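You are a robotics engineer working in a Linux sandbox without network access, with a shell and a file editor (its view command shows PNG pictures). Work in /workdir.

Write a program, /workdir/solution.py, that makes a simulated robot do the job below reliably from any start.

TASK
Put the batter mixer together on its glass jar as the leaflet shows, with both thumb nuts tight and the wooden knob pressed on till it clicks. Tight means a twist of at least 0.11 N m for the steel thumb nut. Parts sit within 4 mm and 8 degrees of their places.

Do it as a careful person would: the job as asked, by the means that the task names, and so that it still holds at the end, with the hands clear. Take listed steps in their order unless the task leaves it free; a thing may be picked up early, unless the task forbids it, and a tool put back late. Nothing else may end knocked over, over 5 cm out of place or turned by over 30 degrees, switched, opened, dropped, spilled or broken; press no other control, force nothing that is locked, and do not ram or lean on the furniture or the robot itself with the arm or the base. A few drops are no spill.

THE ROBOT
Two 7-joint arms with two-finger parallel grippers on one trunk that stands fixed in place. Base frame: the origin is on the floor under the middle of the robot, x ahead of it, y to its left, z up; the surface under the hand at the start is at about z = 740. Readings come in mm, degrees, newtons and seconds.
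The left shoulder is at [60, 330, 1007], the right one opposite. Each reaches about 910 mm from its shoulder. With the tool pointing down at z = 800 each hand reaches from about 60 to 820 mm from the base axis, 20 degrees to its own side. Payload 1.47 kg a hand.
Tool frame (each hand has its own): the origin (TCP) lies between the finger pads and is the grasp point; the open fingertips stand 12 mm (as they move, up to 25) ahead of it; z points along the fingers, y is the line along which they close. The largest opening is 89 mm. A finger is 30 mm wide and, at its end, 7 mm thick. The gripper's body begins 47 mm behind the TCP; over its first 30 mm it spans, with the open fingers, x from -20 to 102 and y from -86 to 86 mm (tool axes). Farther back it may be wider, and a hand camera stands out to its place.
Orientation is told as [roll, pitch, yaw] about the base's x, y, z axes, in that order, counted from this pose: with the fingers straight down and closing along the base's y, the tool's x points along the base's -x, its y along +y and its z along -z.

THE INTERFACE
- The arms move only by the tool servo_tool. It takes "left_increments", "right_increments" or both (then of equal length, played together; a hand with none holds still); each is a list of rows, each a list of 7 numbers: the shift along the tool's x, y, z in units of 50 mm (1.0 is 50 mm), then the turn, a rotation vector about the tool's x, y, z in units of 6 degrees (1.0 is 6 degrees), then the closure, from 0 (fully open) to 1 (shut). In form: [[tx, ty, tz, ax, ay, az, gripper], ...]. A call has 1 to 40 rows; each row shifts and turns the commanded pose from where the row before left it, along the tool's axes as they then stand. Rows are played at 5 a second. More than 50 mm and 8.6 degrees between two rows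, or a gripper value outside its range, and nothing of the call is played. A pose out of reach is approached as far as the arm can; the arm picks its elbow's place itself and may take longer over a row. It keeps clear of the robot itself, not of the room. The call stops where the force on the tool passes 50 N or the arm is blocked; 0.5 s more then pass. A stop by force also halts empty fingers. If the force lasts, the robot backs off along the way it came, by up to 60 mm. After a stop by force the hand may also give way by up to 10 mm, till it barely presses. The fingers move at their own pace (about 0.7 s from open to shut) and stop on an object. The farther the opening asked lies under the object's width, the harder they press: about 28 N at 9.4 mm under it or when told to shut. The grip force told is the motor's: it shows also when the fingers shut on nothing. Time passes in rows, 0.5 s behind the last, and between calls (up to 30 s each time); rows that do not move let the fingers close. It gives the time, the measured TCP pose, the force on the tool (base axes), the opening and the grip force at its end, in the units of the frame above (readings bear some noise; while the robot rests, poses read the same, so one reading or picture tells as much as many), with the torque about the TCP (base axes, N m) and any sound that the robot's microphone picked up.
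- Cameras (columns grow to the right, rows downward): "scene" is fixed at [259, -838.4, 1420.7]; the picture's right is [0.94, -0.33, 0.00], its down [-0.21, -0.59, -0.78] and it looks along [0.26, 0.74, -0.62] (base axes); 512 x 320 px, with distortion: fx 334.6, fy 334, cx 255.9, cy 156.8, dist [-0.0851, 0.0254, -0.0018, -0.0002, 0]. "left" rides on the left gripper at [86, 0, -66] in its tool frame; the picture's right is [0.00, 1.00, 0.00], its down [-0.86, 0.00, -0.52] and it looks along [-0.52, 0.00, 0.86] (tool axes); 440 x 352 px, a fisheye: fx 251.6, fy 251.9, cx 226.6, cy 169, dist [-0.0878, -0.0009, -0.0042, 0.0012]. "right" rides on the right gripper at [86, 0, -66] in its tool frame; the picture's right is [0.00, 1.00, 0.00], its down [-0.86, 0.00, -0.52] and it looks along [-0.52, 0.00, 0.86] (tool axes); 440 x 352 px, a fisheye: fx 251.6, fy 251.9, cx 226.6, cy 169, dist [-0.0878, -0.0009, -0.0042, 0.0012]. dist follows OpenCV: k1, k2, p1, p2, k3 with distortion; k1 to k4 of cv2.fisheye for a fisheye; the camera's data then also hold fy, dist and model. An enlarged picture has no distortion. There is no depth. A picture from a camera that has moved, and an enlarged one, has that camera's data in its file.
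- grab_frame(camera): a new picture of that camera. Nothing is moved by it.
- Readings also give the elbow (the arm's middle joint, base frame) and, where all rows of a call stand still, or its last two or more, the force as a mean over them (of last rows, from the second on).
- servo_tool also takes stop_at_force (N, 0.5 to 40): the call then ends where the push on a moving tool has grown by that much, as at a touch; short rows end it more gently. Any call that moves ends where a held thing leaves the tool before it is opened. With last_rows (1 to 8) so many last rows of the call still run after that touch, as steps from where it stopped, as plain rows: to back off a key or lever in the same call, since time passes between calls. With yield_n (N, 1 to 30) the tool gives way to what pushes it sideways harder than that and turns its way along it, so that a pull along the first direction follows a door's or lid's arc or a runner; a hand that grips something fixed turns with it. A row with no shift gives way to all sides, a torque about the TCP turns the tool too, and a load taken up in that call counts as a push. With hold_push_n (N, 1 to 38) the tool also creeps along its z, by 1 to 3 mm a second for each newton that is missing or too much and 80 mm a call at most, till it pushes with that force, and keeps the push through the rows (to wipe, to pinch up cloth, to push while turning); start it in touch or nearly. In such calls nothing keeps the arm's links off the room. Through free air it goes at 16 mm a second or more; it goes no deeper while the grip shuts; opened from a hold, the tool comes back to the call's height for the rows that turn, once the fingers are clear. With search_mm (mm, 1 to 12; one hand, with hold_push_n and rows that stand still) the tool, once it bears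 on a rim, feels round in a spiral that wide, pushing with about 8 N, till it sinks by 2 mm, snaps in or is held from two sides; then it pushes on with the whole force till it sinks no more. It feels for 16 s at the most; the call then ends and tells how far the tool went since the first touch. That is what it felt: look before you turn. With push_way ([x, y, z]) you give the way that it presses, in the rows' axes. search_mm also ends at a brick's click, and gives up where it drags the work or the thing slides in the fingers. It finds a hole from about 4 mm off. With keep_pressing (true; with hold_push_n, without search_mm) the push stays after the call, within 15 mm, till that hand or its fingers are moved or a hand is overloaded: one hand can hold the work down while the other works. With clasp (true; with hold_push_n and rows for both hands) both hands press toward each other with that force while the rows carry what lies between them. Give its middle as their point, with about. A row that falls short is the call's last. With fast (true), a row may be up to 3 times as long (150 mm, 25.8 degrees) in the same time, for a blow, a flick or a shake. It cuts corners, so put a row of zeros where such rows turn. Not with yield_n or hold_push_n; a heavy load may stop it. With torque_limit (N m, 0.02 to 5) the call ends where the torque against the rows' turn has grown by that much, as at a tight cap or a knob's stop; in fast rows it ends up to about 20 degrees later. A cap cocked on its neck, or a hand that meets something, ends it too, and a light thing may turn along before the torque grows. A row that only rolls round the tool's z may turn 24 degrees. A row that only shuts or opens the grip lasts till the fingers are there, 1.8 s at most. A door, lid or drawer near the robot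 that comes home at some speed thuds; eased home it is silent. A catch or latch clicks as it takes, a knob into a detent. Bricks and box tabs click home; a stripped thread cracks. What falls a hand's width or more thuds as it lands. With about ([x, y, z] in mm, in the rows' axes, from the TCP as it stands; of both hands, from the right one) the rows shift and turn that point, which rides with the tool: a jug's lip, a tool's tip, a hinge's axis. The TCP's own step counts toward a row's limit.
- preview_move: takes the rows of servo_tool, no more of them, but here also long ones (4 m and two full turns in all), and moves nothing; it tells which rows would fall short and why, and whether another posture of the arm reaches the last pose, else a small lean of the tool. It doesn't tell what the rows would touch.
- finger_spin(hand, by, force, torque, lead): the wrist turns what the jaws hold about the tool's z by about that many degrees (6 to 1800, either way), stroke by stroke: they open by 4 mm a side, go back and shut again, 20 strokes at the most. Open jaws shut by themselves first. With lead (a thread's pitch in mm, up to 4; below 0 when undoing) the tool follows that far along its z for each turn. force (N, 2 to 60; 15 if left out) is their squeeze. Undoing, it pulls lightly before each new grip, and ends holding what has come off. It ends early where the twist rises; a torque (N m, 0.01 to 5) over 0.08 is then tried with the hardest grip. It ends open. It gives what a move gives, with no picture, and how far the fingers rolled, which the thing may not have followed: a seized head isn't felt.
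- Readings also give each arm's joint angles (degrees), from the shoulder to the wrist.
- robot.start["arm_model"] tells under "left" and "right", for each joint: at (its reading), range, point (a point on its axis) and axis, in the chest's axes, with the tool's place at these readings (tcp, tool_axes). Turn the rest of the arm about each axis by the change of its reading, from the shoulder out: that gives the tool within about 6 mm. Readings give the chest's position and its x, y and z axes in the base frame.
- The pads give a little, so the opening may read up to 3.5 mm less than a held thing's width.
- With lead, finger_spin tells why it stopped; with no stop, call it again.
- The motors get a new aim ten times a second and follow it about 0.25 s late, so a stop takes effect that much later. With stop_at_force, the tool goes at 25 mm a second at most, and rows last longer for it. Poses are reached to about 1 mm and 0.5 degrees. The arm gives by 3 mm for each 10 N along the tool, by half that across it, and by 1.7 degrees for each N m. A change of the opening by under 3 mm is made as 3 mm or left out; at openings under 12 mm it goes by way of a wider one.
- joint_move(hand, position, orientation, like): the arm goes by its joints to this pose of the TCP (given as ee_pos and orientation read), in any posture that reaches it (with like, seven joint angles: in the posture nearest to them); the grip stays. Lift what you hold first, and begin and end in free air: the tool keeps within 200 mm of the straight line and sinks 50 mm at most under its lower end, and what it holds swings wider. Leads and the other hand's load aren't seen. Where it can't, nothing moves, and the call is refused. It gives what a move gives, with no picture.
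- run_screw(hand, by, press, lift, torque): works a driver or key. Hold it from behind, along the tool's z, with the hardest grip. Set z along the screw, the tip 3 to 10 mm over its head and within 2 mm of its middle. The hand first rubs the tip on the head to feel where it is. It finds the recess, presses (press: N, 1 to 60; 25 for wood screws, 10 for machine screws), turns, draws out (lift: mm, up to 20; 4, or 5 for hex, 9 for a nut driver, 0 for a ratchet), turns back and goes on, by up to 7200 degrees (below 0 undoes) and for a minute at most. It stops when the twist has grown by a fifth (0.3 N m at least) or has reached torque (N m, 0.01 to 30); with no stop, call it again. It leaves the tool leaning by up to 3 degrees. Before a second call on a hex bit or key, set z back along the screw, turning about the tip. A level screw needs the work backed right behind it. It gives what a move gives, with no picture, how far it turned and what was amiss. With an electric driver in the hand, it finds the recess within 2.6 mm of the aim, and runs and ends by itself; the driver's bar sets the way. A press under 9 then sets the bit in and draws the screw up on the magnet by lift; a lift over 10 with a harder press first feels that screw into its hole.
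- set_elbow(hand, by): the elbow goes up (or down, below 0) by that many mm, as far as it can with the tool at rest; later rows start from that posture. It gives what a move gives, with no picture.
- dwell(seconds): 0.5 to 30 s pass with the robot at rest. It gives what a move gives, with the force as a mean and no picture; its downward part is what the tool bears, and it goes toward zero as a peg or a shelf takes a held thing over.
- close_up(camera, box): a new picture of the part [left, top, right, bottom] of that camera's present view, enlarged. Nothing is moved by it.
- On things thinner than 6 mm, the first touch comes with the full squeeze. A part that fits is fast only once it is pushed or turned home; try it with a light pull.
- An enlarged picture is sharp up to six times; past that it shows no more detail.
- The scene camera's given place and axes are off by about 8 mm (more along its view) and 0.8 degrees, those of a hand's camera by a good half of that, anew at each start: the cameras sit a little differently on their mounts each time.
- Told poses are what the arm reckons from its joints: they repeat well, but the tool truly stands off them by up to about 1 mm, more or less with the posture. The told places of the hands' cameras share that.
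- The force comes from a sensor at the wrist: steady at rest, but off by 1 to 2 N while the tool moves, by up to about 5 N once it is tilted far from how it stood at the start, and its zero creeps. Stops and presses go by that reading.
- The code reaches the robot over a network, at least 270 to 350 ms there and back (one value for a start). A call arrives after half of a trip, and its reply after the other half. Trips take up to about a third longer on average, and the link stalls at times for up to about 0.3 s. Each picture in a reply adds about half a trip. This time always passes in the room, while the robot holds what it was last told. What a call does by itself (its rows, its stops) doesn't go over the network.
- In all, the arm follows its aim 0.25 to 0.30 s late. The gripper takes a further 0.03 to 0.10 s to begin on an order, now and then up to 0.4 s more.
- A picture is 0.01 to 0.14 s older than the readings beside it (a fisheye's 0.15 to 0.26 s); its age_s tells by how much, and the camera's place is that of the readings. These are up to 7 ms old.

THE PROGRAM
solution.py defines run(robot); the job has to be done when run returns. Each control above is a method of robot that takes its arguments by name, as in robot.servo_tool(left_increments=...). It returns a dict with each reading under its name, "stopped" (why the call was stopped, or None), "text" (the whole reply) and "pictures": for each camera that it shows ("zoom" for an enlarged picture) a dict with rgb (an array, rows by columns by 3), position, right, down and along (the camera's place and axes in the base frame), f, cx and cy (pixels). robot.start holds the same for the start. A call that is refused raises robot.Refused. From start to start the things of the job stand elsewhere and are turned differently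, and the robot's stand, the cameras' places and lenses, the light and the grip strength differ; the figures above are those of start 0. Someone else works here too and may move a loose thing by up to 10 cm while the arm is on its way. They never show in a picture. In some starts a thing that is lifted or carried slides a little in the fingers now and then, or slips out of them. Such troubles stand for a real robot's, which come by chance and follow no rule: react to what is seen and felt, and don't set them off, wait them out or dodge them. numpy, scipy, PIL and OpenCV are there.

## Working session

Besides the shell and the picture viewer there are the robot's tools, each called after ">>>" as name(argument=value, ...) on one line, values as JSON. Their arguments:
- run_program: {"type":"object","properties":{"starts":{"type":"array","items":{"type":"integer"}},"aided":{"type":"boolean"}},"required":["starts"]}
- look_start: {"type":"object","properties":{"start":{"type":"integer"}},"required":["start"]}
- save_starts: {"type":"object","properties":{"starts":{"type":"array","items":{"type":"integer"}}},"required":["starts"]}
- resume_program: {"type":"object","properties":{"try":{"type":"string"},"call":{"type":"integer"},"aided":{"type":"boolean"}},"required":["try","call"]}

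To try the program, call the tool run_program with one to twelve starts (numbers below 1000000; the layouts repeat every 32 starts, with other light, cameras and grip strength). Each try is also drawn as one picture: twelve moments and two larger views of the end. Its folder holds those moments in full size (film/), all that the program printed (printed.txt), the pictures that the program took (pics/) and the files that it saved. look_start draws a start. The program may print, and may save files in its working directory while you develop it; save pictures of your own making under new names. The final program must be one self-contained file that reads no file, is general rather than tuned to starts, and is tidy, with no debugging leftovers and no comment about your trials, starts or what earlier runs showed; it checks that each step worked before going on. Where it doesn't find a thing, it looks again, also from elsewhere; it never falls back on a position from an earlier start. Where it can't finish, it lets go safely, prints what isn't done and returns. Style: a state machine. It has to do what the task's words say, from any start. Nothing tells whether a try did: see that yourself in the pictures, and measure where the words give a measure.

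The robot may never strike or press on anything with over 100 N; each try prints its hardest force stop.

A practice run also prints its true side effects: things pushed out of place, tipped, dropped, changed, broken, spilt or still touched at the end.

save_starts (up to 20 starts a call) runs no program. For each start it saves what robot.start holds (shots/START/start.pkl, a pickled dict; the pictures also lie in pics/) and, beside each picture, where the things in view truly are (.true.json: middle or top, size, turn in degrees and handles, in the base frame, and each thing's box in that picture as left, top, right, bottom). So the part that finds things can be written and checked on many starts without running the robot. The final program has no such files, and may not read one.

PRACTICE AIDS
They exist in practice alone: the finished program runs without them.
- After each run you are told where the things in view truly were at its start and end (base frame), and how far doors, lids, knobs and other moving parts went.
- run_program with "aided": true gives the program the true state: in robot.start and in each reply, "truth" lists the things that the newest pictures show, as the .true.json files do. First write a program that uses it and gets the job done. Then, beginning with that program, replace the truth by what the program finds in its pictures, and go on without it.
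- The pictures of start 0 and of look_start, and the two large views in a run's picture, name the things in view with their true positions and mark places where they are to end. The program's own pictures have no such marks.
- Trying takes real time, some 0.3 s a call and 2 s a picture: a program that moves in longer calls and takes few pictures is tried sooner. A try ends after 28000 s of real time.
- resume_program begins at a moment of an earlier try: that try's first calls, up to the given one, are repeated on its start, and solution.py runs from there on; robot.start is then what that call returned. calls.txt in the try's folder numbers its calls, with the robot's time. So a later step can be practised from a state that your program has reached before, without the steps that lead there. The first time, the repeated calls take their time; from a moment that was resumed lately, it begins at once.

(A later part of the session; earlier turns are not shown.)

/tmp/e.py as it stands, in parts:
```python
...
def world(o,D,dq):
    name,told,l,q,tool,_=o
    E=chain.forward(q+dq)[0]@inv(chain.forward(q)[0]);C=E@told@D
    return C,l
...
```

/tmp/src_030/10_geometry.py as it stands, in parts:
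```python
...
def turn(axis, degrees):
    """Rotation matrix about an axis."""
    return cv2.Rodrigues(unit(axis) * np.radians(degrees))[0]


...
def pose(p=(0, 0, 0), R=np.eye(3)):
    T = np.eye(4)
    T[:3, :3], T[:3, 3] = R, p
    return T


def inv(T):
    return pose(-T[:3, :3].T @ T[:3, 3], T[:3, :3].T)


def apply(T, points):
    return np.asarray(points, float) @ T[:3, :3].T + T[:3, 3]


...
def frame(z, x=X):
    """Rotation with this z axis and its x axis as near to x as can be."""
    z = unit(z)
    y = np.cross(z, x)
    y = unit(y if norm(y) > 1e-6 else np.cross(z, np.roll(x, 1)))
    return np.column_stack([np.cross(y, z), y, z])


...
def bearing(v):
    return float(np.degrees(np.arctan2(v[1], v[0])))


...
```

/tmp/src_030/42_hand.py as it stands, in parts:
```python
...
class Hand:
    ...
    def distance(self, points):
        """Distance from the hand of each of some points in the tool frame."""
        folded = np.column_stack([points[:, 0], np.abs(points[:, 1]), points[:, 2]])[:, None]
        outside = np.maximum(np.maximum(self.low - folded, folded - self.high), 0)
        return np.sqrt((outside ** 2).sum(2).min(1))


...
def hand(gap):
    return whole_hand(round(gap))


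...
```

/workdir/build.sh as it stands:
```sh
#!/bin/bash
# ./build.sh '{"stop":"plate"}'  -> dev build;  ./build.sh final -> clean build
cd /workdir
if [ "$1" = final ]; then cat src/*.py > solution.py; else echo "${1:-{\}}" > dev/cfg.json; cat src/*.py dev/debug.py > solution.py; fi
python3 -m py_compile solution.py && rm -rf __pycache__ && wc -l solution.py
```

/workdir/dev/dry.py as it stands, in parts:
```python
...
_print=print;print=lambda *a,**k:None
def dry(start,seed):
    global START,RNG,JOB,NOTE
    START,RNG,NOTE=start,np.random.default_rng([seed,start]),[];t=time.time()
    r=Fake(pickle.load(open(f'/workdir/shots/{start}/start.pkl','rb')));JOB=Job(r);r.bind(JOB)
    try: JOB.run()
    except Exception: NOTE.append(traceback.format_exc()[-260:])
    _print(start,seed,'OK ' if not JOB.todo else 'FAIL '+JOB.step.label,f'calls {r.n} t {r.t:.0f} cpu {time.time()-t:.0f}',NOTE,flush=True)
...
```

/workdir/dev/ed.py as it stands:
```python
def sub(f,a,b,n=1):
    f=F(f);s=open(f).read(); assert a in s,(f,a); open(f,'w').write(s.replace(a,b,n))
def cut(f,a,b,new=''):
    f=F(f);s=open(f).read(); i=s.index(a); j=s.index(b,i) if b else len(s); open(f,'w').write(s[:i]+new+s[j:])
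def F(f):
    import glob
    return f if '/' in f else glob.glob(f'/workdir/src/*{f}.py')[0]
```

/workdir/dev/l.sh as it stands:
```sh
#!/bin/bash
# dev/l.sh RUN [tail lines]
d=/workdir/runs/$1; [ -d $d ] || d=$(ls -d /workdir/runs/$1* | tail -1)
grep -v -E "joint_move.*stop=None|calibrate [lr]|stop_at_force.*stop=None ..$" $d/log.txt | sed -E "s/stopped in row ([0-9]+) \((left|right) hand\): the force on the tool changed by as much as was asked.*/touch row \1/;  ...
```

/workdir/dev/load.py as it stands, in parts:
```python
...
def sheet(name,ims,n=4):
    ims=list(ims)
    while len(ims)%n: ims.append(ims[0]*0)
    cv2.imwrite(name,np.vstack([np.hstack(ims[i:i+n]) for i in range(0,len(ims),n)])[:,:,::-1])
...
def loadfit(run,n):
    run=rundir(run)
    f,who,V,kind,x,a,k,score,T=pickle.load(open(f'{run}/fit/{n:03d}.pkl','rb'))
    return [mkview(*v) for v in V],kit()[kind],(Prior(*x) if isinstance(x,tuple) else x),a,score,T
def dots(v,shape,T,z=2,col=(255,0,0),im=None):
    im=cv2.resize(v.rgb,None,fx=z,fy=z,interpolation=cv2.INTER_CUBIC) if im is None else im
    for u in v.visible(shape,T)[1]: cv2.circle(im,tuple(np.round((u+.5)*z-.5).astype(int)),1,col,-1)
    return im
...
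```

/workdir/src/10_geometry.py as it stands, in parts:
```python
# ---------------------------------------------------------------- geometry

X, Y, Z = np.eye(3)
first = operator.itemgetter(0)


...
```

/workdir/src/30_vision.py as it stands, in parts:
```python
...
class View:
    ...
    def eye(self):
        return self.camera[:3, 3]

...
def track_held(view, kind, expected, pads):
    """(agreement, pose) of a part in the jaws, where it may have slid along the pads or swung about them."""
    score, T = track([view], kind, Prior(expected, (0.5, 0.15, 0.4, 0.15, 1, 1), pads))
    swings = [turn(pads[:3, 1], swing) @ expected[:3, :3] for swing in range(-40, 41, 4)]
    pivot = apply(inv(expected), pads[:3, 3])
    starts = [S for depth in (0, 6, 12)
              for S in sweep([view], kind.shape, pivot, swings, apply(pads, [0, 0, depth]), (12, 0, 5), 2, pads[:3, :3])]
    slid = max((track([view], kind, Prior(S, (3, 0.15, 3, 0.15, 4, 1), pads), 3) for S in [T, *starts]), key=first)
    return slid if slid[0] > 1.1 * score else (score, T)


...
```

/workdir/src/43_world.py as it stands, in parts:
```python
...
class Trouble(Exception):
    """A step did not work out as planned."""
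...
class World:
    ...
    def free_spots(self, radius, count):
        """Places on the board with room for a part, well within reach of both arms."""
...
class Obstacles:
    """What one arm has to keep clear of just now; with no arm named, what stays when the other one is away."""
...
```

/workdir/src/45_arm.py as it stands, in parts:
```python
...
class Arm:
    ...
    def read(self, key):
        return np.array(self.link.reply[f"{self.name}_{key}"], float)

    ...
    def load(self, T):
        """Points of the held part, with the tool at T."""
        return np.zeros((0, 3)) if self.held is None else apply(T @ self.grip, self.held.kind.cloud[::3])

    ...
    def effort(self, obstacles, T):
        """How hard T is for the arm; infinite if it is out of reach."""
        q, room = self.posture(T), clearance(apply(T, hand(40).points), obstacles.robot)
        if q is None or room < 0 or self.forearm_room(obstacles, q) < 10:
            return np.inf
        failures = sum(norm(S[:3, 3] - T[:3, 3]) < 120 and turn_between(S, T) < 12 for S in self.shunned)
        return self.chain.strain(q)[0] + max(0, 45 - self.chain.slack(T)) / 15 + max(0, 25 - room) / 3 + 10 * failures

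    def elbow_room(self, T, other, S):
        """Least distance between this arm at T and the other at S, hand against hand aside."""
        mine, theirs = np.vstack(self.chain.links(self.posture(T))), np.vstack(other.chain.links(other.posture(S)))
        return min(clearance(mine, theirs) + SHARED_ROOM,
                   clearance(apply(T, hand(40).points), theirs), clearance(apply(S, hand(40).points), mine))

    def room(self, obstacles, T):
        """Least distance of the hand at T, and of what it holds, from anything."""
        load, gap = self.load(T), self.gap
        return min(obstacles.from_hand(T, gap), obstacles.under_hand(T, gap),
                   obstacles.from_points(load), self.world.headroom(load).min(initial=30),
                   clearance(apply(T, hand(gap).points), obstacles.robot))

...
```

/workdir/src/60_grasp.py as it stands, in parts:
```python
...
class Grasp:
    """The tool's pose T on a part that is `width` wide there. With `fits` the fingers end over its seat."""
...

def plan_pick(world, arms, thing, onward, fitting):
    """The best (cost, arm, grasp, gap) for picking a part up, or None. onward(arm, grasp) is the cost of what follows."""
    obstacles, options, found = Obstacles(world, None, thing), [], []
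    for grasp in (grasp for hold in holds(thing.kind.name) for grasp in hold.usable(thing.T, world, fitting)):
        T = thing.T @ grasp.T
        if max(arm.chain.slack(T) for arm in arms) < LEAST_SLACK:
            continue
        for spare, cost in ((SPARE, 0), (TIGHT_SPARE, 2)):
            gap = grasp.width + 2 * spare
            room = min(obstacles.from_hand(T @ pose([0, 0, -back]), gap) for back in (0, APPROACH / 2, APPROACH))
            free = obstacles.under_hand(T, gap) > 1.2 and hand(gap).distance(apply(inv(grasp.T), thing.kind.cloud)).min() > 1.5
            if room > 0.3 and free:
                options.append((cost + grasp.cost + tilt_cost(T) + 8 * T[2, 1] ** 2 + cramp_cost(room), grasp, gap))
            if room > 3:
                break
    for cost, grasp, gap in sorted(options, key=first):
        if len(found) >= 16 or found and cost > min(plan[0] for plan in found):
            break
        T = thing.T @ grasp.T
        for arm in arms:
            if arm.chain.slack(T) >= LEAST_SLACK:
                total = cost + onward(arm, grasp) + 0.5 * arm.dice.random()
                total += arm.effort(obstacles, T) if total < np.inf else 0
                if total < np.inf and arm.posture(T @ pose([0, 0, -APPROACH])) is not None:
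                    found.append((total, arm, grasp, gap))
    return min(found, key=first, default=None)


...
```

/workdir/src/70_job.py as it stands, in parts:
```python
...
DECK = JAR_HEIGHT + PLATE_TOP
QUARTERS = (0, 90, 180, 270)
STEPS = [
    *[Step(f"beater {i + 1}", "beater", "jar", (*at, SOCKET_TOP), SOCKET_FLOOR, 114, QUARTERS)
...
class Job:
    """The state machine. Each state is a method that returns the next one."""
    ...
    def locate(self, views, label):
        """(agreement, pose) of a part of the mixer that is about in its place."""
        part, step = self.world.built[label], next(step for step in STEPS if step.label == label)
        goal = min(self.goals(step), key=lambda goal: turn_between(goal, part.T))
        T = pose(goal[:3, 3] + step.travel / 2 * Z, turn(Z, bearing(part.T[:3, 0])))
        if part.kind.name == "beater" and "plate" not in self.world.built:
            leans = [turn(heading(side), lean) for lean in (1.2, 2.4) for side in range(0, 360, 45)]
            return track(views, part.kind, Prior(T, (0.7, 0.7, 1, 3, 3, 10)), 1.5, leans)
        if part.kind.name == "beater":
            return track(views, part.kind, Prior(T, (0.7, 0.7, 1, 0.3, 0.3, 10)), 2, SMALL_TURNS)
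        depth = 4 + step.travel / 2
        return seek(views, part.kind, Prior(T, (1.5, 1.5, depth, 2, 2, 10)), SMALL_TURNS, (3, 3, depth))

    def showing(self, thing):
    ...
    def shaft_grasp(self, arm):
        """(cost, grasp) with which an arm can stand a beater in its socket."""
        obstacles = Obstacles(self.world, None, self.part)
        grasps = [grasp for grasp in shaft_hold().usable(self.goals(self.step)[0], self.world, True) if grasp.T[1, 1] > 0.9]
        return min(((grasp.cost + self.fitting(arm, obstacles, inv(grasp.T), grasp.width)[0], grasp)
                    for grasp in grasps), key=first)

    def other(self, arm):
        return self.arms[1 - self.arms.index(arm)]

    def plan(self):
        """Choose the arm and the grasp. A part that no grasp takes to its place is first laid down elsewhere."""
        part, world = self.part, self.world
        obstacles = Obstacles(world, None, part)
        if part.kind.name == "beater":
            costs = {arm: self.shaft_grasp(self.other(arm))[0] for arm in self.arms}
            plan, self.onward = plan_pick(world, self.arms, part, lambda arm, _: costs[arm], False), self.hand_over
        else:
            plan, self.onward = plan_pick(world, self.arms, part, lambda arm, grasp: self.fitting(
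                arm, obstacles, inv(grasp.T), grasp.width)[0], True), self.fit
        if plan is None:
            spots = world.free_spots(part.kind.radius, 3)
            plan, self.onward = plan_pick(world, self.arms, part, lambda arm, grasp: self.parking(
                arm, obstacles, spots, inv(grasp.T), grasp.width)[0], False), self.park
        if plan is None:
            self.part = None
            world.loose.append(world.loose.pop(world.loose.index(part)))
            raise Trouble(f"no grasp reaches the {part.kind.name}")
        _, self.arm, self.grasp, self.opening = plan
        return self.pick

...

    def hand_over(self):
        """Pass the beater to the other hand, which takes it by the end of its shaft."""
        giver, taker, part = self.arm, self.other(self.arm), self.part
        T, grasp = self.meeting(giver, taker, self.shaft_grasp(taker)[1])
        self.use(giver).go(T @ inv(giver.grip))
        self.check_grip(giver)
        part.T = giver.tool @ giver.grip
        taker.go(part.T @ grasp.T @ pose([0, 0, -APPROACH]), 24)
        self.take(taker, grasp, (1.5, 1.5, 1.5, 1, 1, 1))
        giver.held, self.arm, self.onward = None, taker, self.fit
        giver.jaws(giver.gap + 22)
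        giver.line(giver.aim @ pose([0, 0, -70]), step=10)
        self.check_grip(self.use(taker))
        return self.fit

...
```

```bash
cd /workdir && cat > /tmp/k.py <<'EOF'
exec(open('/workdir/dev/load.py').read())
ims=[]
for run,i in (('030_start3',20),('030_start3',26),('030_start4',38)):
    V,k,E,a,score,T=loadfit(run,i);pads=a[0];s,S=track_held(V[0],k,E,pads)
    im=dots(V[0],k.shape,T,2);im=dots(V[0],k.shape,S,2,(0,255,0),im);h=im.shape[0];ims.append(cv2.resize(im[h//6:-h//6,h//6:-h//6],(600,600)));print(pads[:3,2])
sheet('dev/m.png',ims,3)
EOF
python3 /tmp/k.py; dev/l.sh 030_start4 2000 170 | grep -B6 -A12 "fit38 "; dev/l.sh 030_start3 2000 170 | grep -B3 -A14 "fit20 "
```

```text
[ 0.01  0.02 -1.  ]
[ 0.01 -0.01 -1.  ]
[-0.   -0.01 -1.  ]
 fit34 held l beater a=0.59 core [456.7 49.37 889.17] d [-0.06 0.02 0.26] r [-0.01 0.23 0.03]
 #152 off right [-1.87 1.13 -1.95] 0.2 at [456.07 -38.03 962.05]
 fit35 take r beater a=0.60 core [456.76 48.83 888.96] tilt 50.3 yaw -33.3 d [0.06 -0.53 -0.21] r [0.14 0.51 -0.32]
 fit36 held r beater a=0.51 core [456.12 48.12 887.74] d [0.54 -0.04 -0.04] r [0.09 -0.08 0.43]
== #162 t=376 real=530 beater 2: fit
 fit37 inspect r jar a=0.66 core [564.95 -80.26 764.02] tilt 0.1 yaw -90.1 d [0.29 -0.2 -0.06] r [0.01 -0.17 -0.1 ]
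 fit38 held r beater a=0.34 core [548.37 -107.06 931.93] d [-3.53 0.16 5.19] r [-0.05 4.37 -0.42]
 #177 off right [0.7 0.21 2.35] 0.3 at [549.2 -110.61 894.85]
== #179 t=419 real=594 beater 2: check
 fit39 inspect r jar a=0.60 core [565.22 -80.37 764.26] tilt 0.2 yaw -89.9 d [0.12 0.28 0.24] r [0.08 -0.24 0.21]
 fit40 locate r beater a=0.53 core [548.73 -108.64 823.21] tilt 2.6 yaw -90.0 d [2.27 -0.54 -0.04] r [0.76 2.48 -0.3 ]
== #186 t=426 real=604 plate: choose
== #186 t=426 real=604 plate: find
 fit41 identify l plate a=0.76 core [459.84 193.96 763.69] tilt 0.0 yaw 11.6
== #192 t=444 real=620 plate: plan
 plan right cost 1.4 gcost 1.1 tilt 0 side 72 pitch 0 g [0. 9. 33.] room 30.0 open 11 2.3s
== #192 t=444 real=623 plate: pick
 #195 off right [1.35 -0.01 -1.19] 0.3 at [458.05 202.81 835.69]
 fit42 take r plate a=0.76 core [459.7 193.87 763.52] tilt 0.1 yaw 11.6 d [-0.13 -0.09 -0.17] r [0.14 0.07 -0.07]
 plan left cost 6.7 gcost 0.0 tilt 1 side 74 pitch 105 g [-5.36 0. 43.56] room 3.4 open 5 1.0s
== #74 t=176 real=238 beater 1: pick
 fit19 take l beater a=0.41 core [550.51 255.17 771.08] tilt 106.3 yaw 72.7 d [-0.26 -0.02 -0.16] r [0.47 -0.04 -0.05]
 fit20 held l beater a=0.44 core [549.96 255.41 815.92] d [-0.06 0.03 0.14] r [0.02 -0.41 -0.31]
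== #86 t=207 real=269 beater 1: hand_over
 fit21 held l beater a=0.45 core [301.83 265.2 885.36] d [0.13 0.16 0.21] r [0.05 0.38 0.02]
 #90 off right [-0.75 -0.04 -2.73] 0.3 at [301.55 194.74 974.93]
 fit22 take r beater a=0.58 core [302.49 266.09 886.14] tilt 35.5 yaw -89.9 d [0.66 0.89 0.77] r [0.29 0.04 0.45]
 fit23 held r beater a=0.54 core [303.66 266.07 886.19] d [-0.09 0.02 -0.12] r [-0.01 0.13 0.69]
== #100 t=243 real=326 beater 1: fit
 fit24 inspect r jar a=0.26 core [414.16 119.52 762.47] tilt 0.1 yaw -93.7 d [-3.52 3.16 -1.53] r [-0.02 0.12 -3.71]
 fit25 inspect r jar a=0.57 core [414.95 120.72 764.33] tilt 0.2 yaw -90.0
 fit26 held r beater a=0.46 core [399.44 147.04 936.78] d [-0.15 0.08 0.29] r [-0.03 1.04 -0.53]
 #115 right {saf: 5} pos [398.8 141.7 895.7] F [0. -0.3 0.3] M [0.1 -0.08 0.01] gap 5.9 stop=touch row 18
== #117 t=286 real=396 beater 1: check
 fit27 inspect r jar a=0.60 core [415.37 120.55 764.6 ] tilt 0.2 yaw -90.0 d [0.16 0.42 0.27] r [-0.08 -0.02 0.01]
 fit28 locate r beater a=0.43 core [399.44 145.83 823.31] tilt 0.6 yaw -89.9 d [0.68 0.05 -0.29] r [0.03 0.57 0.01]
== #124 t=293 real=409 beater 2: choose
```

View /workdir/dev/m.png

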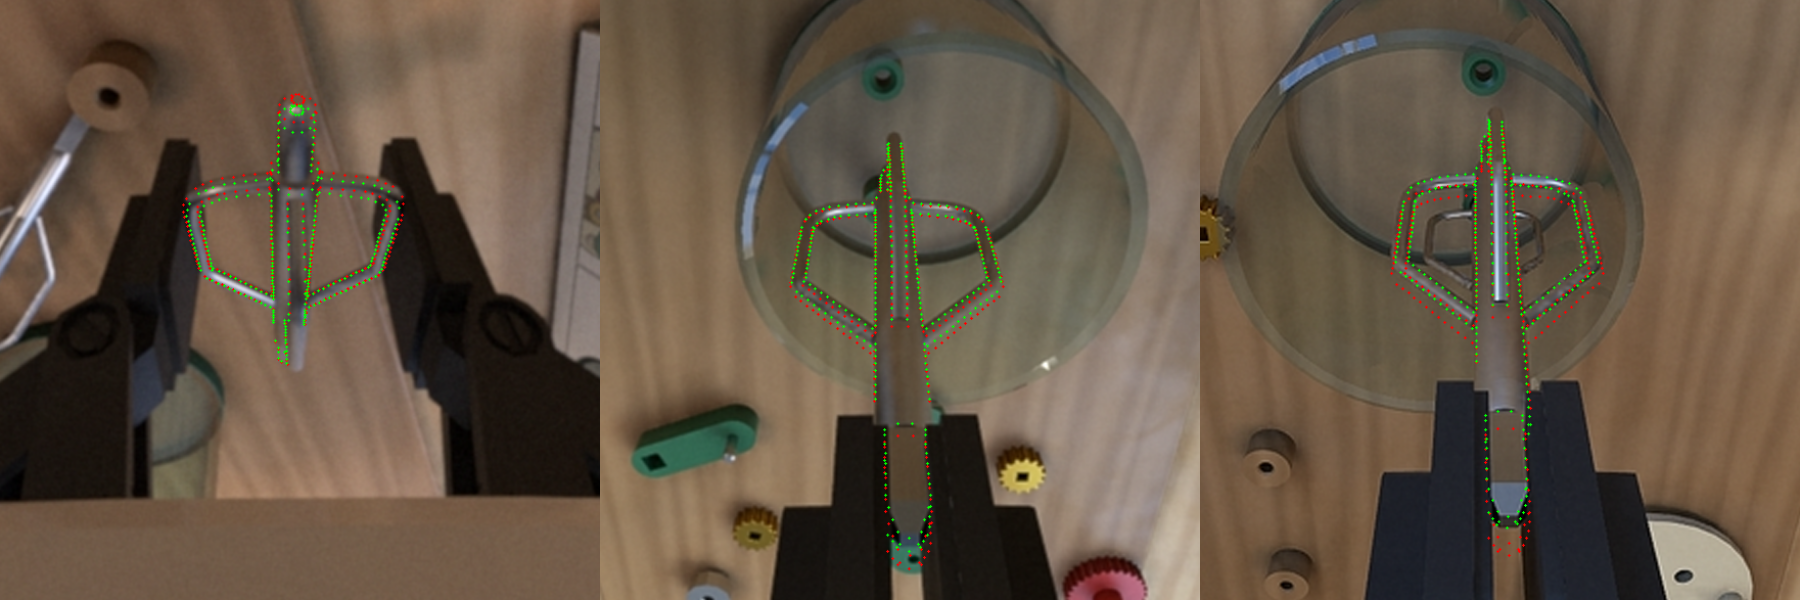

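```bash
cd /workdir && sed -i 's/return slid if slid\[0\] > 1.1 \* score/return slid if slid[0] > 1.2 * score/' src/30_vision.py && cat > /tmp/l.py <<'EOF'
import sys;sys.argv=['x'];__name__='m'
exec(open('/workdir/dev/dry.py').read())
_m=Job.meeting
def meeting(self,giver,taker,grasp):
    try: return _m(self,giver,taker,grasp)
    except Trouble:
        _print(giver.name,giver.grip,inv(giver.grip),giver.gap,grasp.T,self.world.free_spots(60,3))
        for quarter in QUARTERS:
            turned=pose(R=turn(Z, quarter)) @ grasp.T
            _print(hand(giver.gap + 20).distance(apply(giver.grip @ turned, hand(24).points)).min())
        sys.exit()
Job.meeting=meeting
dry(5,0)
EOF
python3 /tmp/l.py;  cat /tmp/dry_a.txt /tmp/dry_b.txt | cut -c1-500
```

```text
left [[  0.    -0.     1.   -51.  ]
 [ -0.71  -0.71   0.     0.  ]
 [  0.71  -0.71  -0.    11.6 ]
 [  0.     0.     0.     1.  ]] [[ 0.   -0.71  0.71 -8.2 ]
 [-0.   -0.71 -0.71  8.2 ]
 [ 1.    0.   -0.   51.  ]
 [ 0.    0.    0.    1.  ]] 31.3 [[ -1.    0.    0.    0. ]
 [  0.    1.    0.    0. ]
 [  0.    0.   -1.  131.8]
 [  0.    0.    0.    1. ]] [(np.float64(2.5), array([ 405., -110.])), (np.float64(3.662499458651068), array([395., 110.])), (np.float64(4.5), array([385., -40.]))]
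11.929576153058765
11.929576153032537
11.929576153111217
11.92957615298009
5 0 FAIL beater 2 calls 139 t 280 cpu 33 ['!!beater 2:hand_over.meeting:the hands find no place to meet', '!!beater 2:hand_over.meeting:the hands find no place to meet', '!!beater 2:hand_over.meeting:the hands find no place to meet', '!!beater 2:hand_over.meeting:the hands find no place to meet']
12 0 OK  calls 547 t 1077 cpu 140 ['held', 'held', 'park:knob']
6 0 OK  calls 520 t 980 cpu 129 ['held', 'held']
```

```bash
cd /workdir && python3 - <<'EOF'
exec(open('/workdir/dev/ed.py').read())
sub('grasp','def plan_pick(','''def passes(grip, width, grasp):
    """(cost, grasp) for each quarter turn of a grasp on a beater's shaft that keeps clear of the hand that holds it."""
    turned = [pose(R=turn(Z, quarter)) @ grasp.T for quarter in QUARTERS]
    rooms = [hand(width + 20).distance(apply(grip @ T, hand(24).points)).min() for T in turned]
    return [(max(0, 30 - room) / 6, Grasp(T, grasp.width, 0, True)) for room, T in zip(rooms, turned) if room > 6]


def plan_pick(''')
sub('job','QUARTERS = (0, 90, 180, 270)\n','')
sub('geometry','X, Y, Z = np.eye(3)\n','X, Y, Z = np.eye(3)\nQUARTERS = (0, 90, 180, 270)\n')
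cut('job','        if part.kind.name == "beater":\n            costs = {arm','        else:\n            plan, self.onward','''        if part.kind.name == "beater":
            shafts = {arm: self.shaft_grasp(self.other(arm)) for arm in self.arms}
            plan, self.onward = plan_pick(world, self.arms, part, lambda arm, grasp: shafts[arm][0] + min(
                map(first, passes(inv(grasp.T), grasp.width, shafts[arm][1])), default=np.inf), False), self.hand_over
''')
cut('job','    def meeting(self','    def hand_over(','''    def meeting(self, giver, taker):
        """Pose of the beater, and the taker's grasp on it, at which it can pass from hand to hand."""
        obstacles, options, found = Obstacles(self.world, None), [], []
        side = bearing(taker.chain.shoulder - giver.chain.shoulder)
        grasps = passes(giver.grip, giver.gap, self.shaft_grasp(taker)[1])
        places = [(cost / 3 + (z - 900) / 60, [*spot, z]) for cost, spot in self.world.free_spots(60, 3)
                  for z in (900, 960, 1040)]
        for (cost, place), swing, tilt, (cramp, grasp) in itertools.product(places, (0, -30, 30), (35, 50), grasps):
            axis = turn(Z, side + swing) @ turn(Y, tilt) @ Z
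            R = frame(axis, -Z) @ frame(Z, giver.grip[2, :3]).T
            options.append((cost + abs(swing) / 40 + cramp, pose(place - R @ [0, 0, 80], R), grasp))
        for cost, T, grasp in sorted(options, key=first):
            hands = ((giver, T @ inv(giver.grip)), (taker, T @ grasp.T))
            if len(found) < 20 and all(arm.room(obstacles, S) > 25 for arm, S in hands):
                cost += sum(arm.effort(obstacles, S @ pose([0, 0, -back])) for arm, S in hands for back in (0, 60)) / 2
                if cost < np.inf and giver.elbow_room(hands[0][1], *hands[1]) > 20:
                    found.append((cost + giver.dice.random(), T, grasp))
        if not found:
            self.onward = self.park
            raise Trouble("the hands find no place to meet")
        return min(found, key=first)[1:]

''')
sub('job','self.meeting(giver, taker, self.shaft_grasp(taker)[1])','self.meeting(giver, taker)')
EOF
cat /tmp/dry_a.txt /tmp/dry_b.txt | cut -c1-500; pkill -f dry.py; export OMP_NUM_THREADS=1 OPENBLAS_NUM_THREADS=1; timeout 300 python3 dev/dry.py 0 5
```

```text
5 0 FAIL beater 2 calls 139 t 280 cpu 33 ['!!beater 2:hand_over.meeting:the hands find no place to meet', '!!beater 2:hand_over.meeting:the hands find no place to meet', '!!beater 2:hand_over.meeting:the hands find no place to meet', '!!beater 2:hand_over.meeting:the hands find no place to meet']
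12 0 OK  calls 547 t 1077 cpu 140 ['held', 'held', 'park:knob']
6 0 OK  calls 520 t 980 cpu 129 ['held', 'held']
8 0 OK  calls 527 t 995 cpu 108 ['pin', 'held', 'held']
5 0 OK  calls 546 t 1019 cpu 98 ['held', 'held', 'park:knob']
```

```bash
cd /workdir
./build.sh '{"troubles":12}'; export OMP_NUM_THREADS=1 OPENBLAS_NUM_THREADS=1; (nice -n 19 python3 dev/dry.py 0 13 14 15 16 20 27 28 29 31 0 9 10 18 19 21 22 24 25 26 30 > /tmp/dry_a.txt 2>&1 &)
```

```text
2258 solution.py
```

>>> run_program(starts=[5,12,13,14,15,16,20,23])

```text
start 5: the program ran to its end; ended at 1588 s after 674 calls; force stops 0; side effects: none; picture: runs/033_start5/film.png
truly, at the start (base frame, mm): wire beater middle [676.0, 221.0, 759.0], turned 164.0 degrees; wire beater middle [667.0, 296.0, 767.0], turned 98.0 degrees; cream gear plate middle [479.0, 246.0, 775.0], turned -56.0 degrees; small brass gear middle [677.0, -6.0, 746.0], turned -67.0 degrees; small brass gear middle [652.0, 113.0, 758.0], turned -97.0 degrees; large red gear middle [491.0, -373.0, 779.0], turned 54.0 degrees; green bridge middle [520.0, -180.0, 764.0], turned -90.0 degrees; green crank middle [675.0, -263.0, 764.0], turned 42.0 degrees; steel thumb nut middle [604.0, -267.0, 759.0], turned -121.0 degrees; steel thumb nut middle [607.0, -338.0, 759.0], turned 36.0 degrees; wooden crank knob middle [642.0, -87.0, 764.0], turned -60.0 degrees; glass mixer jar middle [515.0, 20.0, 807.0], turned -90.0 degrees; oak parts board middle [495.0, 20.0, 754.0], turned -90.0 degrees
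truly, at the end (base frame, mm): wire beater middle [676.0, 221.0, 759.0], turned 164.0 degrees; wire beater middle [499.0, 46.0, 823.0], turned 90.0 degrees; cream gear plate middle [479.0, 246.0, 775.0], turned -56.0 degrees; small brass gear middle [677.0, -6.0, 746.0], turned -67.0 degrees; small brass gear middle [652.0, 113.0, 758.0], turned -97.0 degrees; large red gear middle [491.0, -373.0, 779.0], turned 54.0 degrees; green bridge middle [520.0, -180.0, 764.0], turned -90.0 degrees; green crank middle [675.0, -263.0, 764.0], turned 42.0 degrees; steel thumb nut middle [604.0, -267.0, 759.0], turned -121.0 degrees; steel thumb nut middle [607.0, -338.0, 759.0], turned 36.0 degrees; wooden crank knob middle [642.0, -87.0, 764.0], turned -60.0 degrees; glass mixer jar middle [515.0, 20.0, 807.0], turned -90.0 degrees; oak parts board middle [495.0, 20.0, 754.0], turned -90.0 degrees
beater 1: the right camera's views of the bridge do not agree
beater 1: the right camera's views of the bridge do not agree
beater 1: the right camera's views of the bridge do not agree
beater 1: in place
beater 2: the beater is not where it seemed to be
beater 2: the beater is not where it seemed to be
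beater 2: the beater is not where it seemed to be
beater 2: the beater is not where it seemed to be
beater 2: the beater is not where it seemed to be
beater 2: the beater is not where it seemed to be
beater 2: the beater is not where it seemed to be
beater 2: the beater is not where it seemed to be
beater 2: the beater is not where it seemed to be

start 12: the program ran to its end; ended at 2049 s after 794 calls; force stops 0; side effects: none; picture: runs/033_start12/film.png
truly, at the start (base frame, mm): wire beater middle [726.0, 149.0, 773.0], turned -147.0 degrees; wire beater middle [618.0, 253.0, 771.0], turned -40.0 degrees; cream gear plate middle [461.0, 155.0, 775.0], turned -180.0 degrees; small brass gear middle [413.0, -51.0, 751.0], turned -166.0 degrees; small brass gear middle [670.0, -100.0, 758.0], turned 103.0 degrees; large red gear middle [700.0, -373.0, 779.0], turned 73.0 degrees; green bridge middle [620.0, -180.0, 764.0], turned -90.0 degrees; green crank middle [480.0, -22.0, 767.0], turned -165.0 degrees; steel thumb nut middle [634.0, -368.0, 759.0], turned 66.0 degrees; steel thumb nut middle [528.0, -255.0, 759.0], turned 103.0 degrees; wooden crank knob middle [412.0, -120.0, 756.0], turned -180.0 degrees; glass mixer jar middle [615.0, 20.0, 807.0], turned -90.0 degrees; oak parts board middle [595.0, 20.0, 754.0], turned -90.0 degrees
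truly, at the end (base frame, mm): wire beater middle [602.0, -6.0, 823.0], turned 90.0 degrees; wire beater middle [604.0, 47.0, 823.0], turned -1.0 degrees; cream gear plate middle [620.0, 20.0, 879.0], turned -92.0 degrees; small brass gear middle [603.0, -5.0, 874.0], turned -1.0 degrees; small brass gear middle [605.0, 47.0, 874.0], turned 179.0 degrees; large red gear middle [629.0, 20.0, 895.0], turned -3.0 degrees; green bridge middle [628.0, 20.0, 885.0], turned -92.0 degrees; green crank middle [605.0, 21.0, 920.0], turned 177.0 degrees; steel thumb nut middle [627.0, -30.0, 896.0], turned 163.0 degrees; steel thumb nut middle [630.0, 70.0, 896.0], turned -50.0 degrees; wooden crank knob middle [582.0, 22.0, 936.0], turned 87.0 degrees
beater 1: the right camera's views of the bridge do not agree
beater 1: in place
beater 2: in place
plate: in place
brass gear 1: the brass gear does not go on
brass gear 1: in place
brass gear 2: in place
red gear: in place
bridge: in place
thumb nut 1: in place
thumb nut 2: in place
crank: in place
knob: in place
The mixer is put together.

start 13: the program ran to its end; ended at 2063 s after 795 calls; force stops 0; side effects: none; picture: runs/033_start13/film.png
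truly, at the start (base frame, mm): wire beater middle [398.0, 85.0, 767.0], turned -27.0 degrees; wire beater middle [633.0, 216.0, 771.0], turned -69.0 degrees; cream gear plate middle [678.0, 372.0, 775.0], turned -93.0 degrees; small brass gear middle [520.0, -108.0, 758.0], turned 36.0 degrees; small brass gear middle [697.0, 141.0, 758.0], turned -95.0 degrees; large red gear middle [673.0, -290.0, 779.0], turned -54.0 degrees; green bridge middle [570.0, -180.0, 764.0], turned -90.0 degrees; green crank middle [402.0, -3.0, 767.0], turned -47.0 degrees; steel thumb nut middle [542.0, -292.0, 759.0], turned 47.0 degrees; steel thumb nut middle [367.0, -272.0, 752.0], turned 97.0 degrees; wooden crank knob middle [675.0, -34.0, 764.0], turned -101.0 degrees; glass mixer jar middle [565.0, 20.0, 807.0], turned -90.0 degrees; oak parts board middle [545.0, 20.0, 754.0], turned -90.0 degrees
truly, at the end (base frame, mm): wire beater middle [552.0, 47.0, 823.0], turned -89.0 degrees; wire beater middle [551.0, -5.0, 823.0], turned 1.0 degrees; cream gear plate middle [568.0, 22.0, 879.0], turned -91.0 degrees; small brass gear middle [552.0, -4.0, 874.0], turned 0.0 degrees; small brass gear middle [552.0, 48.0, 874.0], turned -90.0 degrees; large red gear middle [577.0, 21.0, 895.0], turned 87.0 degrees; green bridge middle [577.0, 22.0, 885.0], turned -91.0 degrees; green crank middle [554.0, 23.0, 920.0], turned 177.0 degrees; steel thumb nut middle [578.0, 71.0, 896.0], turned -47.0 degrees; steel thumb nut middle [576.0, -29.0, 896.0], turned -107.0 degrees; wooden crank knob middle [530.0, 24.0, 936.0], turned 68.0 degrees
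beater 1: in place
beater 2: the fingers met something beside the beater
beater 2: the fingers met something beside the beater
beater 2: in place
plate: in place
brass gear 1: in place
brass gear 2: in place
red gear: in place
bridge: in place
thumb nut 1: in place
thumb nut 2: in place
crank: in place
knob: in place
The mixer is put together.

start 14: the program ran to its end; ended at 1327 s after 552 calls; force stops 0; side effects: none; picture: runs/033_start14/film.png
truly, at the start (base frame, mm): wire beater middle [585.0, 165.0, 771.0], turned -40.0 degrees; wire beater middle [577.0, 297.0, 770.0], turned 74.0 degrees; cream gear plate middle [373.0, 336.0, 775.0], turned -32.0 degrees; small brass gear middle [629.0, -279.0, 746.0], turned -130.0 degrees; small brass gear middle [600.0, -132.0, 758.0], turned 38.0 degrees; large red gear middle [362.0, -244.0, 779.0], turned 165.0 degrees; green bridge middle [470.0, -130.0, 764.0], turned -90.0 degrees; green crank middle [317.0, 187.0, 767.0], turned -25.0 degrees; steel thumb nut middle [368.0, -318.0, 759.0], turned 27.0 degrees; steel thumb nut middle [427.0, -321.0, 759.0], turned -16.0 degrees; wooden crank knob middle [268.0, 1.0, 759.0], turned 148.0 degrees; glass mixer jar middle [465.0, 70.0, 807.0], turned -90.0 degrees; oak parts board middle [445.0, 70.0, 754.0], turned -90.0 degrees
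truly, at the end (base frame, mm): wire beater middle [449.0, 96.0, 823.0], turned -90.0 degrees; wire beater middle [577.0, 297.0, 770.0], turned 74.0 degrees; cream gear plate middle [373.0, 336.0, 775.0], turned -32.0 degrees; small brass gear middle [629.0, -279.0, 746.0], turned -130.0 degrees; small brass gear middle [600.0, -132.0, 758.0], turned 38.0 degrees; large red gear middle [362.0, -244.0, 779.0], turned 165.0 degrees; green bridge middle [470.0, -130.0, 764.0], turned -90.0 degrees; green crank middle [317.0, 187.0, 767.0], turned -25.0 degrees; steel thumb nut middle [368.0, -318.0, 759.0], turned 27.0 degrees; steel thumb nut middle [427.0, -321.0, 759.0], turned -16.0 degrees; wooden crank knob middle [268.0, 1.0, 759.0], turned 147.0 degrees; pot stand frame middle [555.0, -765.0, 749.0], turned -90.0 degrees
beater 1: in place
beater 2: the fingers met something beside the beater
beater 2: the beater is not where it seemed to be
beater 2: the beater is not where it seemed to be
beater 2: the beater is not where it seemed to be
beater 2: the beater is not where it seemed to be
beater 2: the beater is not where it seemed to be
beater 2: the beater is not where it seemed to be
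beater 2: the beater is not where it seemed to be
beater 2: the beater is not where it seemed to be
beater 2: the beater is not where it seemed to be
beater 2: the beater is not where it seemed to be
Not done: beater 2, plate, brass gear 1, brass gear 2, red gear, bridge, thumb nut 1, thumb nut 2, crank, knob

start 15: the program ran to its end; ended at 1760 s after 672 calls; force stops 0; side effects: none; picture: runs/033_start15/film.png
truly, at the start (base frame, mm): wire beater middle [639.0, 325.0, 771.0], turned 153.0 degrees; wire beater middle [691.0, -14.0, 767.0], turned 81.0 degrees; cream gear plate middle [511.0, 202.0, 775.0], turned -113.0 degrees; small brass gear middle [741.0, -356.0, 746.0], turned -82.0 degrees; small brass gear middle [602.0, 82.0, 758.0], turned -79.0 degrees; large red gear middle [398.0, -384.0, 779.0], turned 175.0 degrees; green bridge middle [570.0, -230.0, 764.0], turned -90.0 degrees; green crank middle [409.0, -233.0, 767.0], turned 176.0 degrees; steel thumb nut middle [506.0, -428.0, 759.0], turned 51.0 degrees; steel thumb nut middle [589.0, -371.0, 759.0], turned 72.0 degrees; wooden crank knob middle [416.0, -152.0, 764.0], turned -174.0 degrees; glass mixer jar middle [565.0, -30.0, 807.0], turned -90.0 degrees; oak parts board middle [545.0, -30.0, 754.0], turned -90.0 degrees
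truly, at the end (base frame, mm): wire beater middle [551.0, -5.0, 823.0], turned -180.0 degrees; wire beater middle [550.0, -57.0, 823.0], turned 91.0 degrees; cream gear plate middle [567.0, -32.0, 879.0], turned -91.0 degrees; small brass gear middle [550.0, -57.0, 874.0], turned 91.0 degrees; small brass gear middle [551.0, -5.0, 874.0], turned -180.0 degrees; large red gear middle [576.0, -32.0, 895.0], turned -89.0 degrees; green bridge middle [576.0, -32.0, 885.0], turned -90.0 degrees; green crank middle [553.0, -32.0, 920.0], turned -179.0 degrees; steel thumb nut middle [575.0, -82.0, 896.0], turned 72.0 degrees; steel thumb nut middle [577.0, 18.0, 896.0], turned 43.0 degrees; wooden crank knob middle [529.0, -32.0, 936.0], turned -35.0 degrees
beater 1: no grasp reaches the beater
beater 1: in place
beater 2: no grasp reaches the beater
beater 2: in place
plate: in place
brass gear 1: in place
brass gear 2: in place
red gear: in place
bridge: in place
thumb nut 1: in place
thumb nut 2: in place
crank: in place
knob: in place
The mixer is put together.

start 16: the program ran to its end; ended at 1335 s after 543 calls; force stops 0; side effects: mixer beater0 is still touched; picture: runs/033_start16/film.png
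truly, at the start (base frame, mm): wire beater middle [717.0, 75.0, 760.0], turned 178.0 degrees; wire beater middle [610.0, 260.0, 771.0], turned -15.0 degrees; cream gear plate middle [410.0, 274.0, 775.0], turned 98.0 degrees; small brass gear middle [570.0, 145.0, 758.0], turned 149.0 degrees; small brass gear middle [664.0, 44.0, 758.0], turned 94.0 degrees; large red gear middle [688.0, -334.0, 779.0], turned -117.0 degrees; green bridge middle [570.0, -180.0, 764.0], turned -90.0 degrees; green crank middle [405.0, -150.0, 767.0], turned -1.0 degrees; steel thumb nut middle [463.0, -362.0, 759.0], turned -106.0 degrees; steel thumb nut middle [362.0, -277.0, 754.0], turned -83.0 degrees; wooden crank knob middle [711.0, -177.0, 764.0], turned -26.0 degrees; glass mixer jar middle [565.0, 20.0, 807.0], turned -90.0 degrees; oak parts board middle [545.0, 20.0, 754.0], turned -90.0 degrees
truly, at the end (base frame, mm): wire beater middle [434.0, 126.0, 886.0], turned -7.0 degrees; wire beater middle [549.0, 44.0, 823.0], turned 0.0 degrees; cream gear plate middle [410.0, 275.0, 775.0], turned 98.0 degrees; small brass gear middle [570.0, 145.0, 758.0], turned 149.0 degrees; small brass gear middle [664.0, 44.0, 758.0], turned 94.0 degrees; large red gear middle [688.0, -334.0, 779.0], turned -117.0 degrees; green bridge middle [570.0, -180.0, 764.0], turned -90.0 degrees; green crank middle [405.0, -150.0, 767.0], turned -1.0 degrees; steel thumb nut middle [463.0, -362.0, 759.0], turned -106.0 degrees; steel thumb nut middle [362.0, -277.0, 754.0], turned -83.0 degrees; wooden crank knob middle [711.0, -177.0, 764.0], turned -26.0 degrees; glass mixer jar middle [565.0, 20.0, 807.0], turned -90.0 degrees; oak parts board middle [545.0, 20.0, 754.0], turned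 -90.0 degrees
beater 1: the beater has been moved
beater 1: the beater has been moved
beater 1: the beater has been moved
beater 1: the beater slipped out of the fingers
beater 1: in place
beater 2: no grasp reaches the beater
beater 2: no grasp reaches the beater
beater 2: no grasp reaches the beater
beater 2: the beater has been moved
beater 2: the beater has been moved
beater 2: the beater has been moved
beater 2: the beater has been moved
beater 2: the beater has been moved

start 20: the program ran to its end; ended at 1701 s after 734 calls; force stops 0; side effects: none; picture: runs/033_start20/film.png
truly, at the start (base frame, mm): wire beater middle [553.0, 20.0, 767.0], turned 157.0 degrees; wire beater middle [496.0, 212.0, 773.0], turned 14.0 degrees; cream gear plate middle [328.0, 202.0, 775.0], turned -81.0 degrees; small brass gear middle [575.0, -193.0, 752.0], turned 54.0 degrees; small brass gear middle [490.0, -254.0, 758.0], turned -147.0 degrees; large red gear middle [208.0, -393.0, 774.0], turned -177.0 degrees; green bridge middle [420.0, -280.0, 764.0], turned -90.0 degrees; green crank middle [347.0, -212.0, 767.0], turned 130.0 degrees; steel thumb nut middle [472.0, -356.0, 759.0], turned 174.0 degrees; steel thumb nut middle [453.0, -466.0, 759.0], turned 97.0 degrees; wooden crank knob middle [259.0, -279.0, 764.0], turned -52.0 degrees; glass mixer jar middle [415.0, -80.0, 807.0], turned -90.0 degrees; oak parts board middle [395.0, -80.0, 754.0], turned -90.0 degrees; leaflet middle [713.0, -167.0, 873.0], turned -89.0 degrees
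truly, at the end (base frame, mm): wire beater middle [401.0, -104.0, 823.0], turned 0.0 degrees; wire beater middle [400.0, -54.0, 823.0], turned 90.0 degrees; cream gear plate middle [328.0, 202.0, 775.0], turned -81.0 degrees; small brass gear middle [576.0, -193.0, 752.0], turned 53.0 degrees; small brass gear middle [490.0, -254.0, 758.0], turned -147.0 degrees; large red gear middle [207.0, -393.0, 774.0], turned -177.0 degrees; green bridge middle [420.0, -280.0, 764.0], turned -90.0 degrees; green crank middle [347.0, -212.0, 767.0], turned 130.0 degrees; steel thumb nut middle [472.0, -356.0, 759.0], turned 174.0 degrees; steel thumb nut middle [453.0, -466.0, 759.0], turned 97.0 degrees; wooden crank knob middle [259.0, -279.0, 764.0], turned -52.0 degrees; leaflet middle [713.0, -167.0, 873.0], turned -89.0 degrees; glass mixer jar middle [415.0, -80.0, 807.0], turned -90.0 degrees; oak parts board middle [395.0, -80.0, 754.0], turned -90.0 degrees
beater 1: the plate is not where it seemed to be
beater 1: the plate is not where it seemed to be
beater 1: the plate is not where it seemed to be
beater 1: the plate is not where it seemed to be
beater 1: no grasp reaches the beater
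beater 1: the beater is not where it seemed to be
beater 1: the beater does not go on
beater 1: the beater does not go on
beater 1: the beater does not go on
beater 1: in place
beater 2: in place
plate: the plate is not where it seemed to be
plate: the plate is not where it seemed to be
plate: the plate is not where it seemed to be

start 23: the program ran to its end; ended at 1280 s after 529 calls; force stops 0; side effects: mixer beater0 on the floor; picture: runs/033_start23/film.png
truly, at the start (base frame, mm): wire beater middle [634.0, 217.0, 756.0], turned -156.0 degrees; wire beater middle [487.0, 328.0, 773.0], turned 89.0 degrees; cream gear plate middle [331.0, 267.0, 775.0], turned -88.0 degrees; small brass gear middle [625.0, -240.0, 751.0], turned -91.0 degrees; small brass gear middle [377.0, -158.0, 758.0], turned 178.0 degrees; large red gear middle [486.0, -231.0, 779.0], turned 1.0 degrees; green bridge middle [470.0, -130.0, 764.0], turned -90.0 degrees; green crank middle [336.0, -78.0, 767.0], turned -59.0 degrees; steel thumb nut middle [281.0, -266.0, 759.0], turned 65.0 degrees; steel thumb nut middle [423.0, -226.0, 759.0], turned -14.0 degrees; wooden crank knob middle [279.0, 28.0, 763.0], turned -114.0 degrees; glass mixer jar middle [465.0, 70.0, 807.0], turned -90.0 degrees; oak parts board middle [445.0, 70.0, 754.0], turned -90.0 degrees
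truly, at the end (base frame, mm): wire beater middle [-272.0, 1614.0, 15.0], turned -66.0 degrees; wire beater middle [448.0, 94.0, 823.0], turned -180.0 degrees; cream gear plate middle [331.0, 267.0, 775.0], turned -88.0 degrees; small brass gear middle [625.0, -240.0, 751.0], turned -91.0 degrees; small brass gear middle [377.0, -158.0, 758.0], turned 178.0 degrees; large red gear middle [486.0, -231.0, 779.0], turned 1.0 degrees; green bridge middle [470.0, -130.0, 764.0], turned -90.0 degrees; green crank middle [336.0, -78.0, 767.0], turned -59.0 degrees; steel thumb nut middle [281.0, -266.0, 759.0], turned 65.0 degrees; steel thumb nut middle [423.0, -226.0, 759.0], turned -14.0 degrees; wooden crank knob middle [279.0, 28.0, 763.0], turned -111.0 degrees; pot stand frame middle [555.0, -765.0, 749.0], turned -90.0 degrees
beater 1: in place
beater 2: the beater has been moved
beater 2: the beater has been moved
beater 2: the beater has been moved
beater 2: the beater has been moved
beater 2: the beater slipped out of the fingers
beater 2: the beater is not where it seemed to be
beater 2: the beater is not where it seemed to be
beater 2: the beater is not where it seemed to be
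beater 2: the beater is not where it seemed to be
beater 2: the beater is not where it seemed to be
beater 2: the beater is not where it seemed to be
Not done: beater 2, plate, brass gear 1, brass gear 2, red gear, bridge, thumb nut 1, thumb nut 2, crank, knob
```

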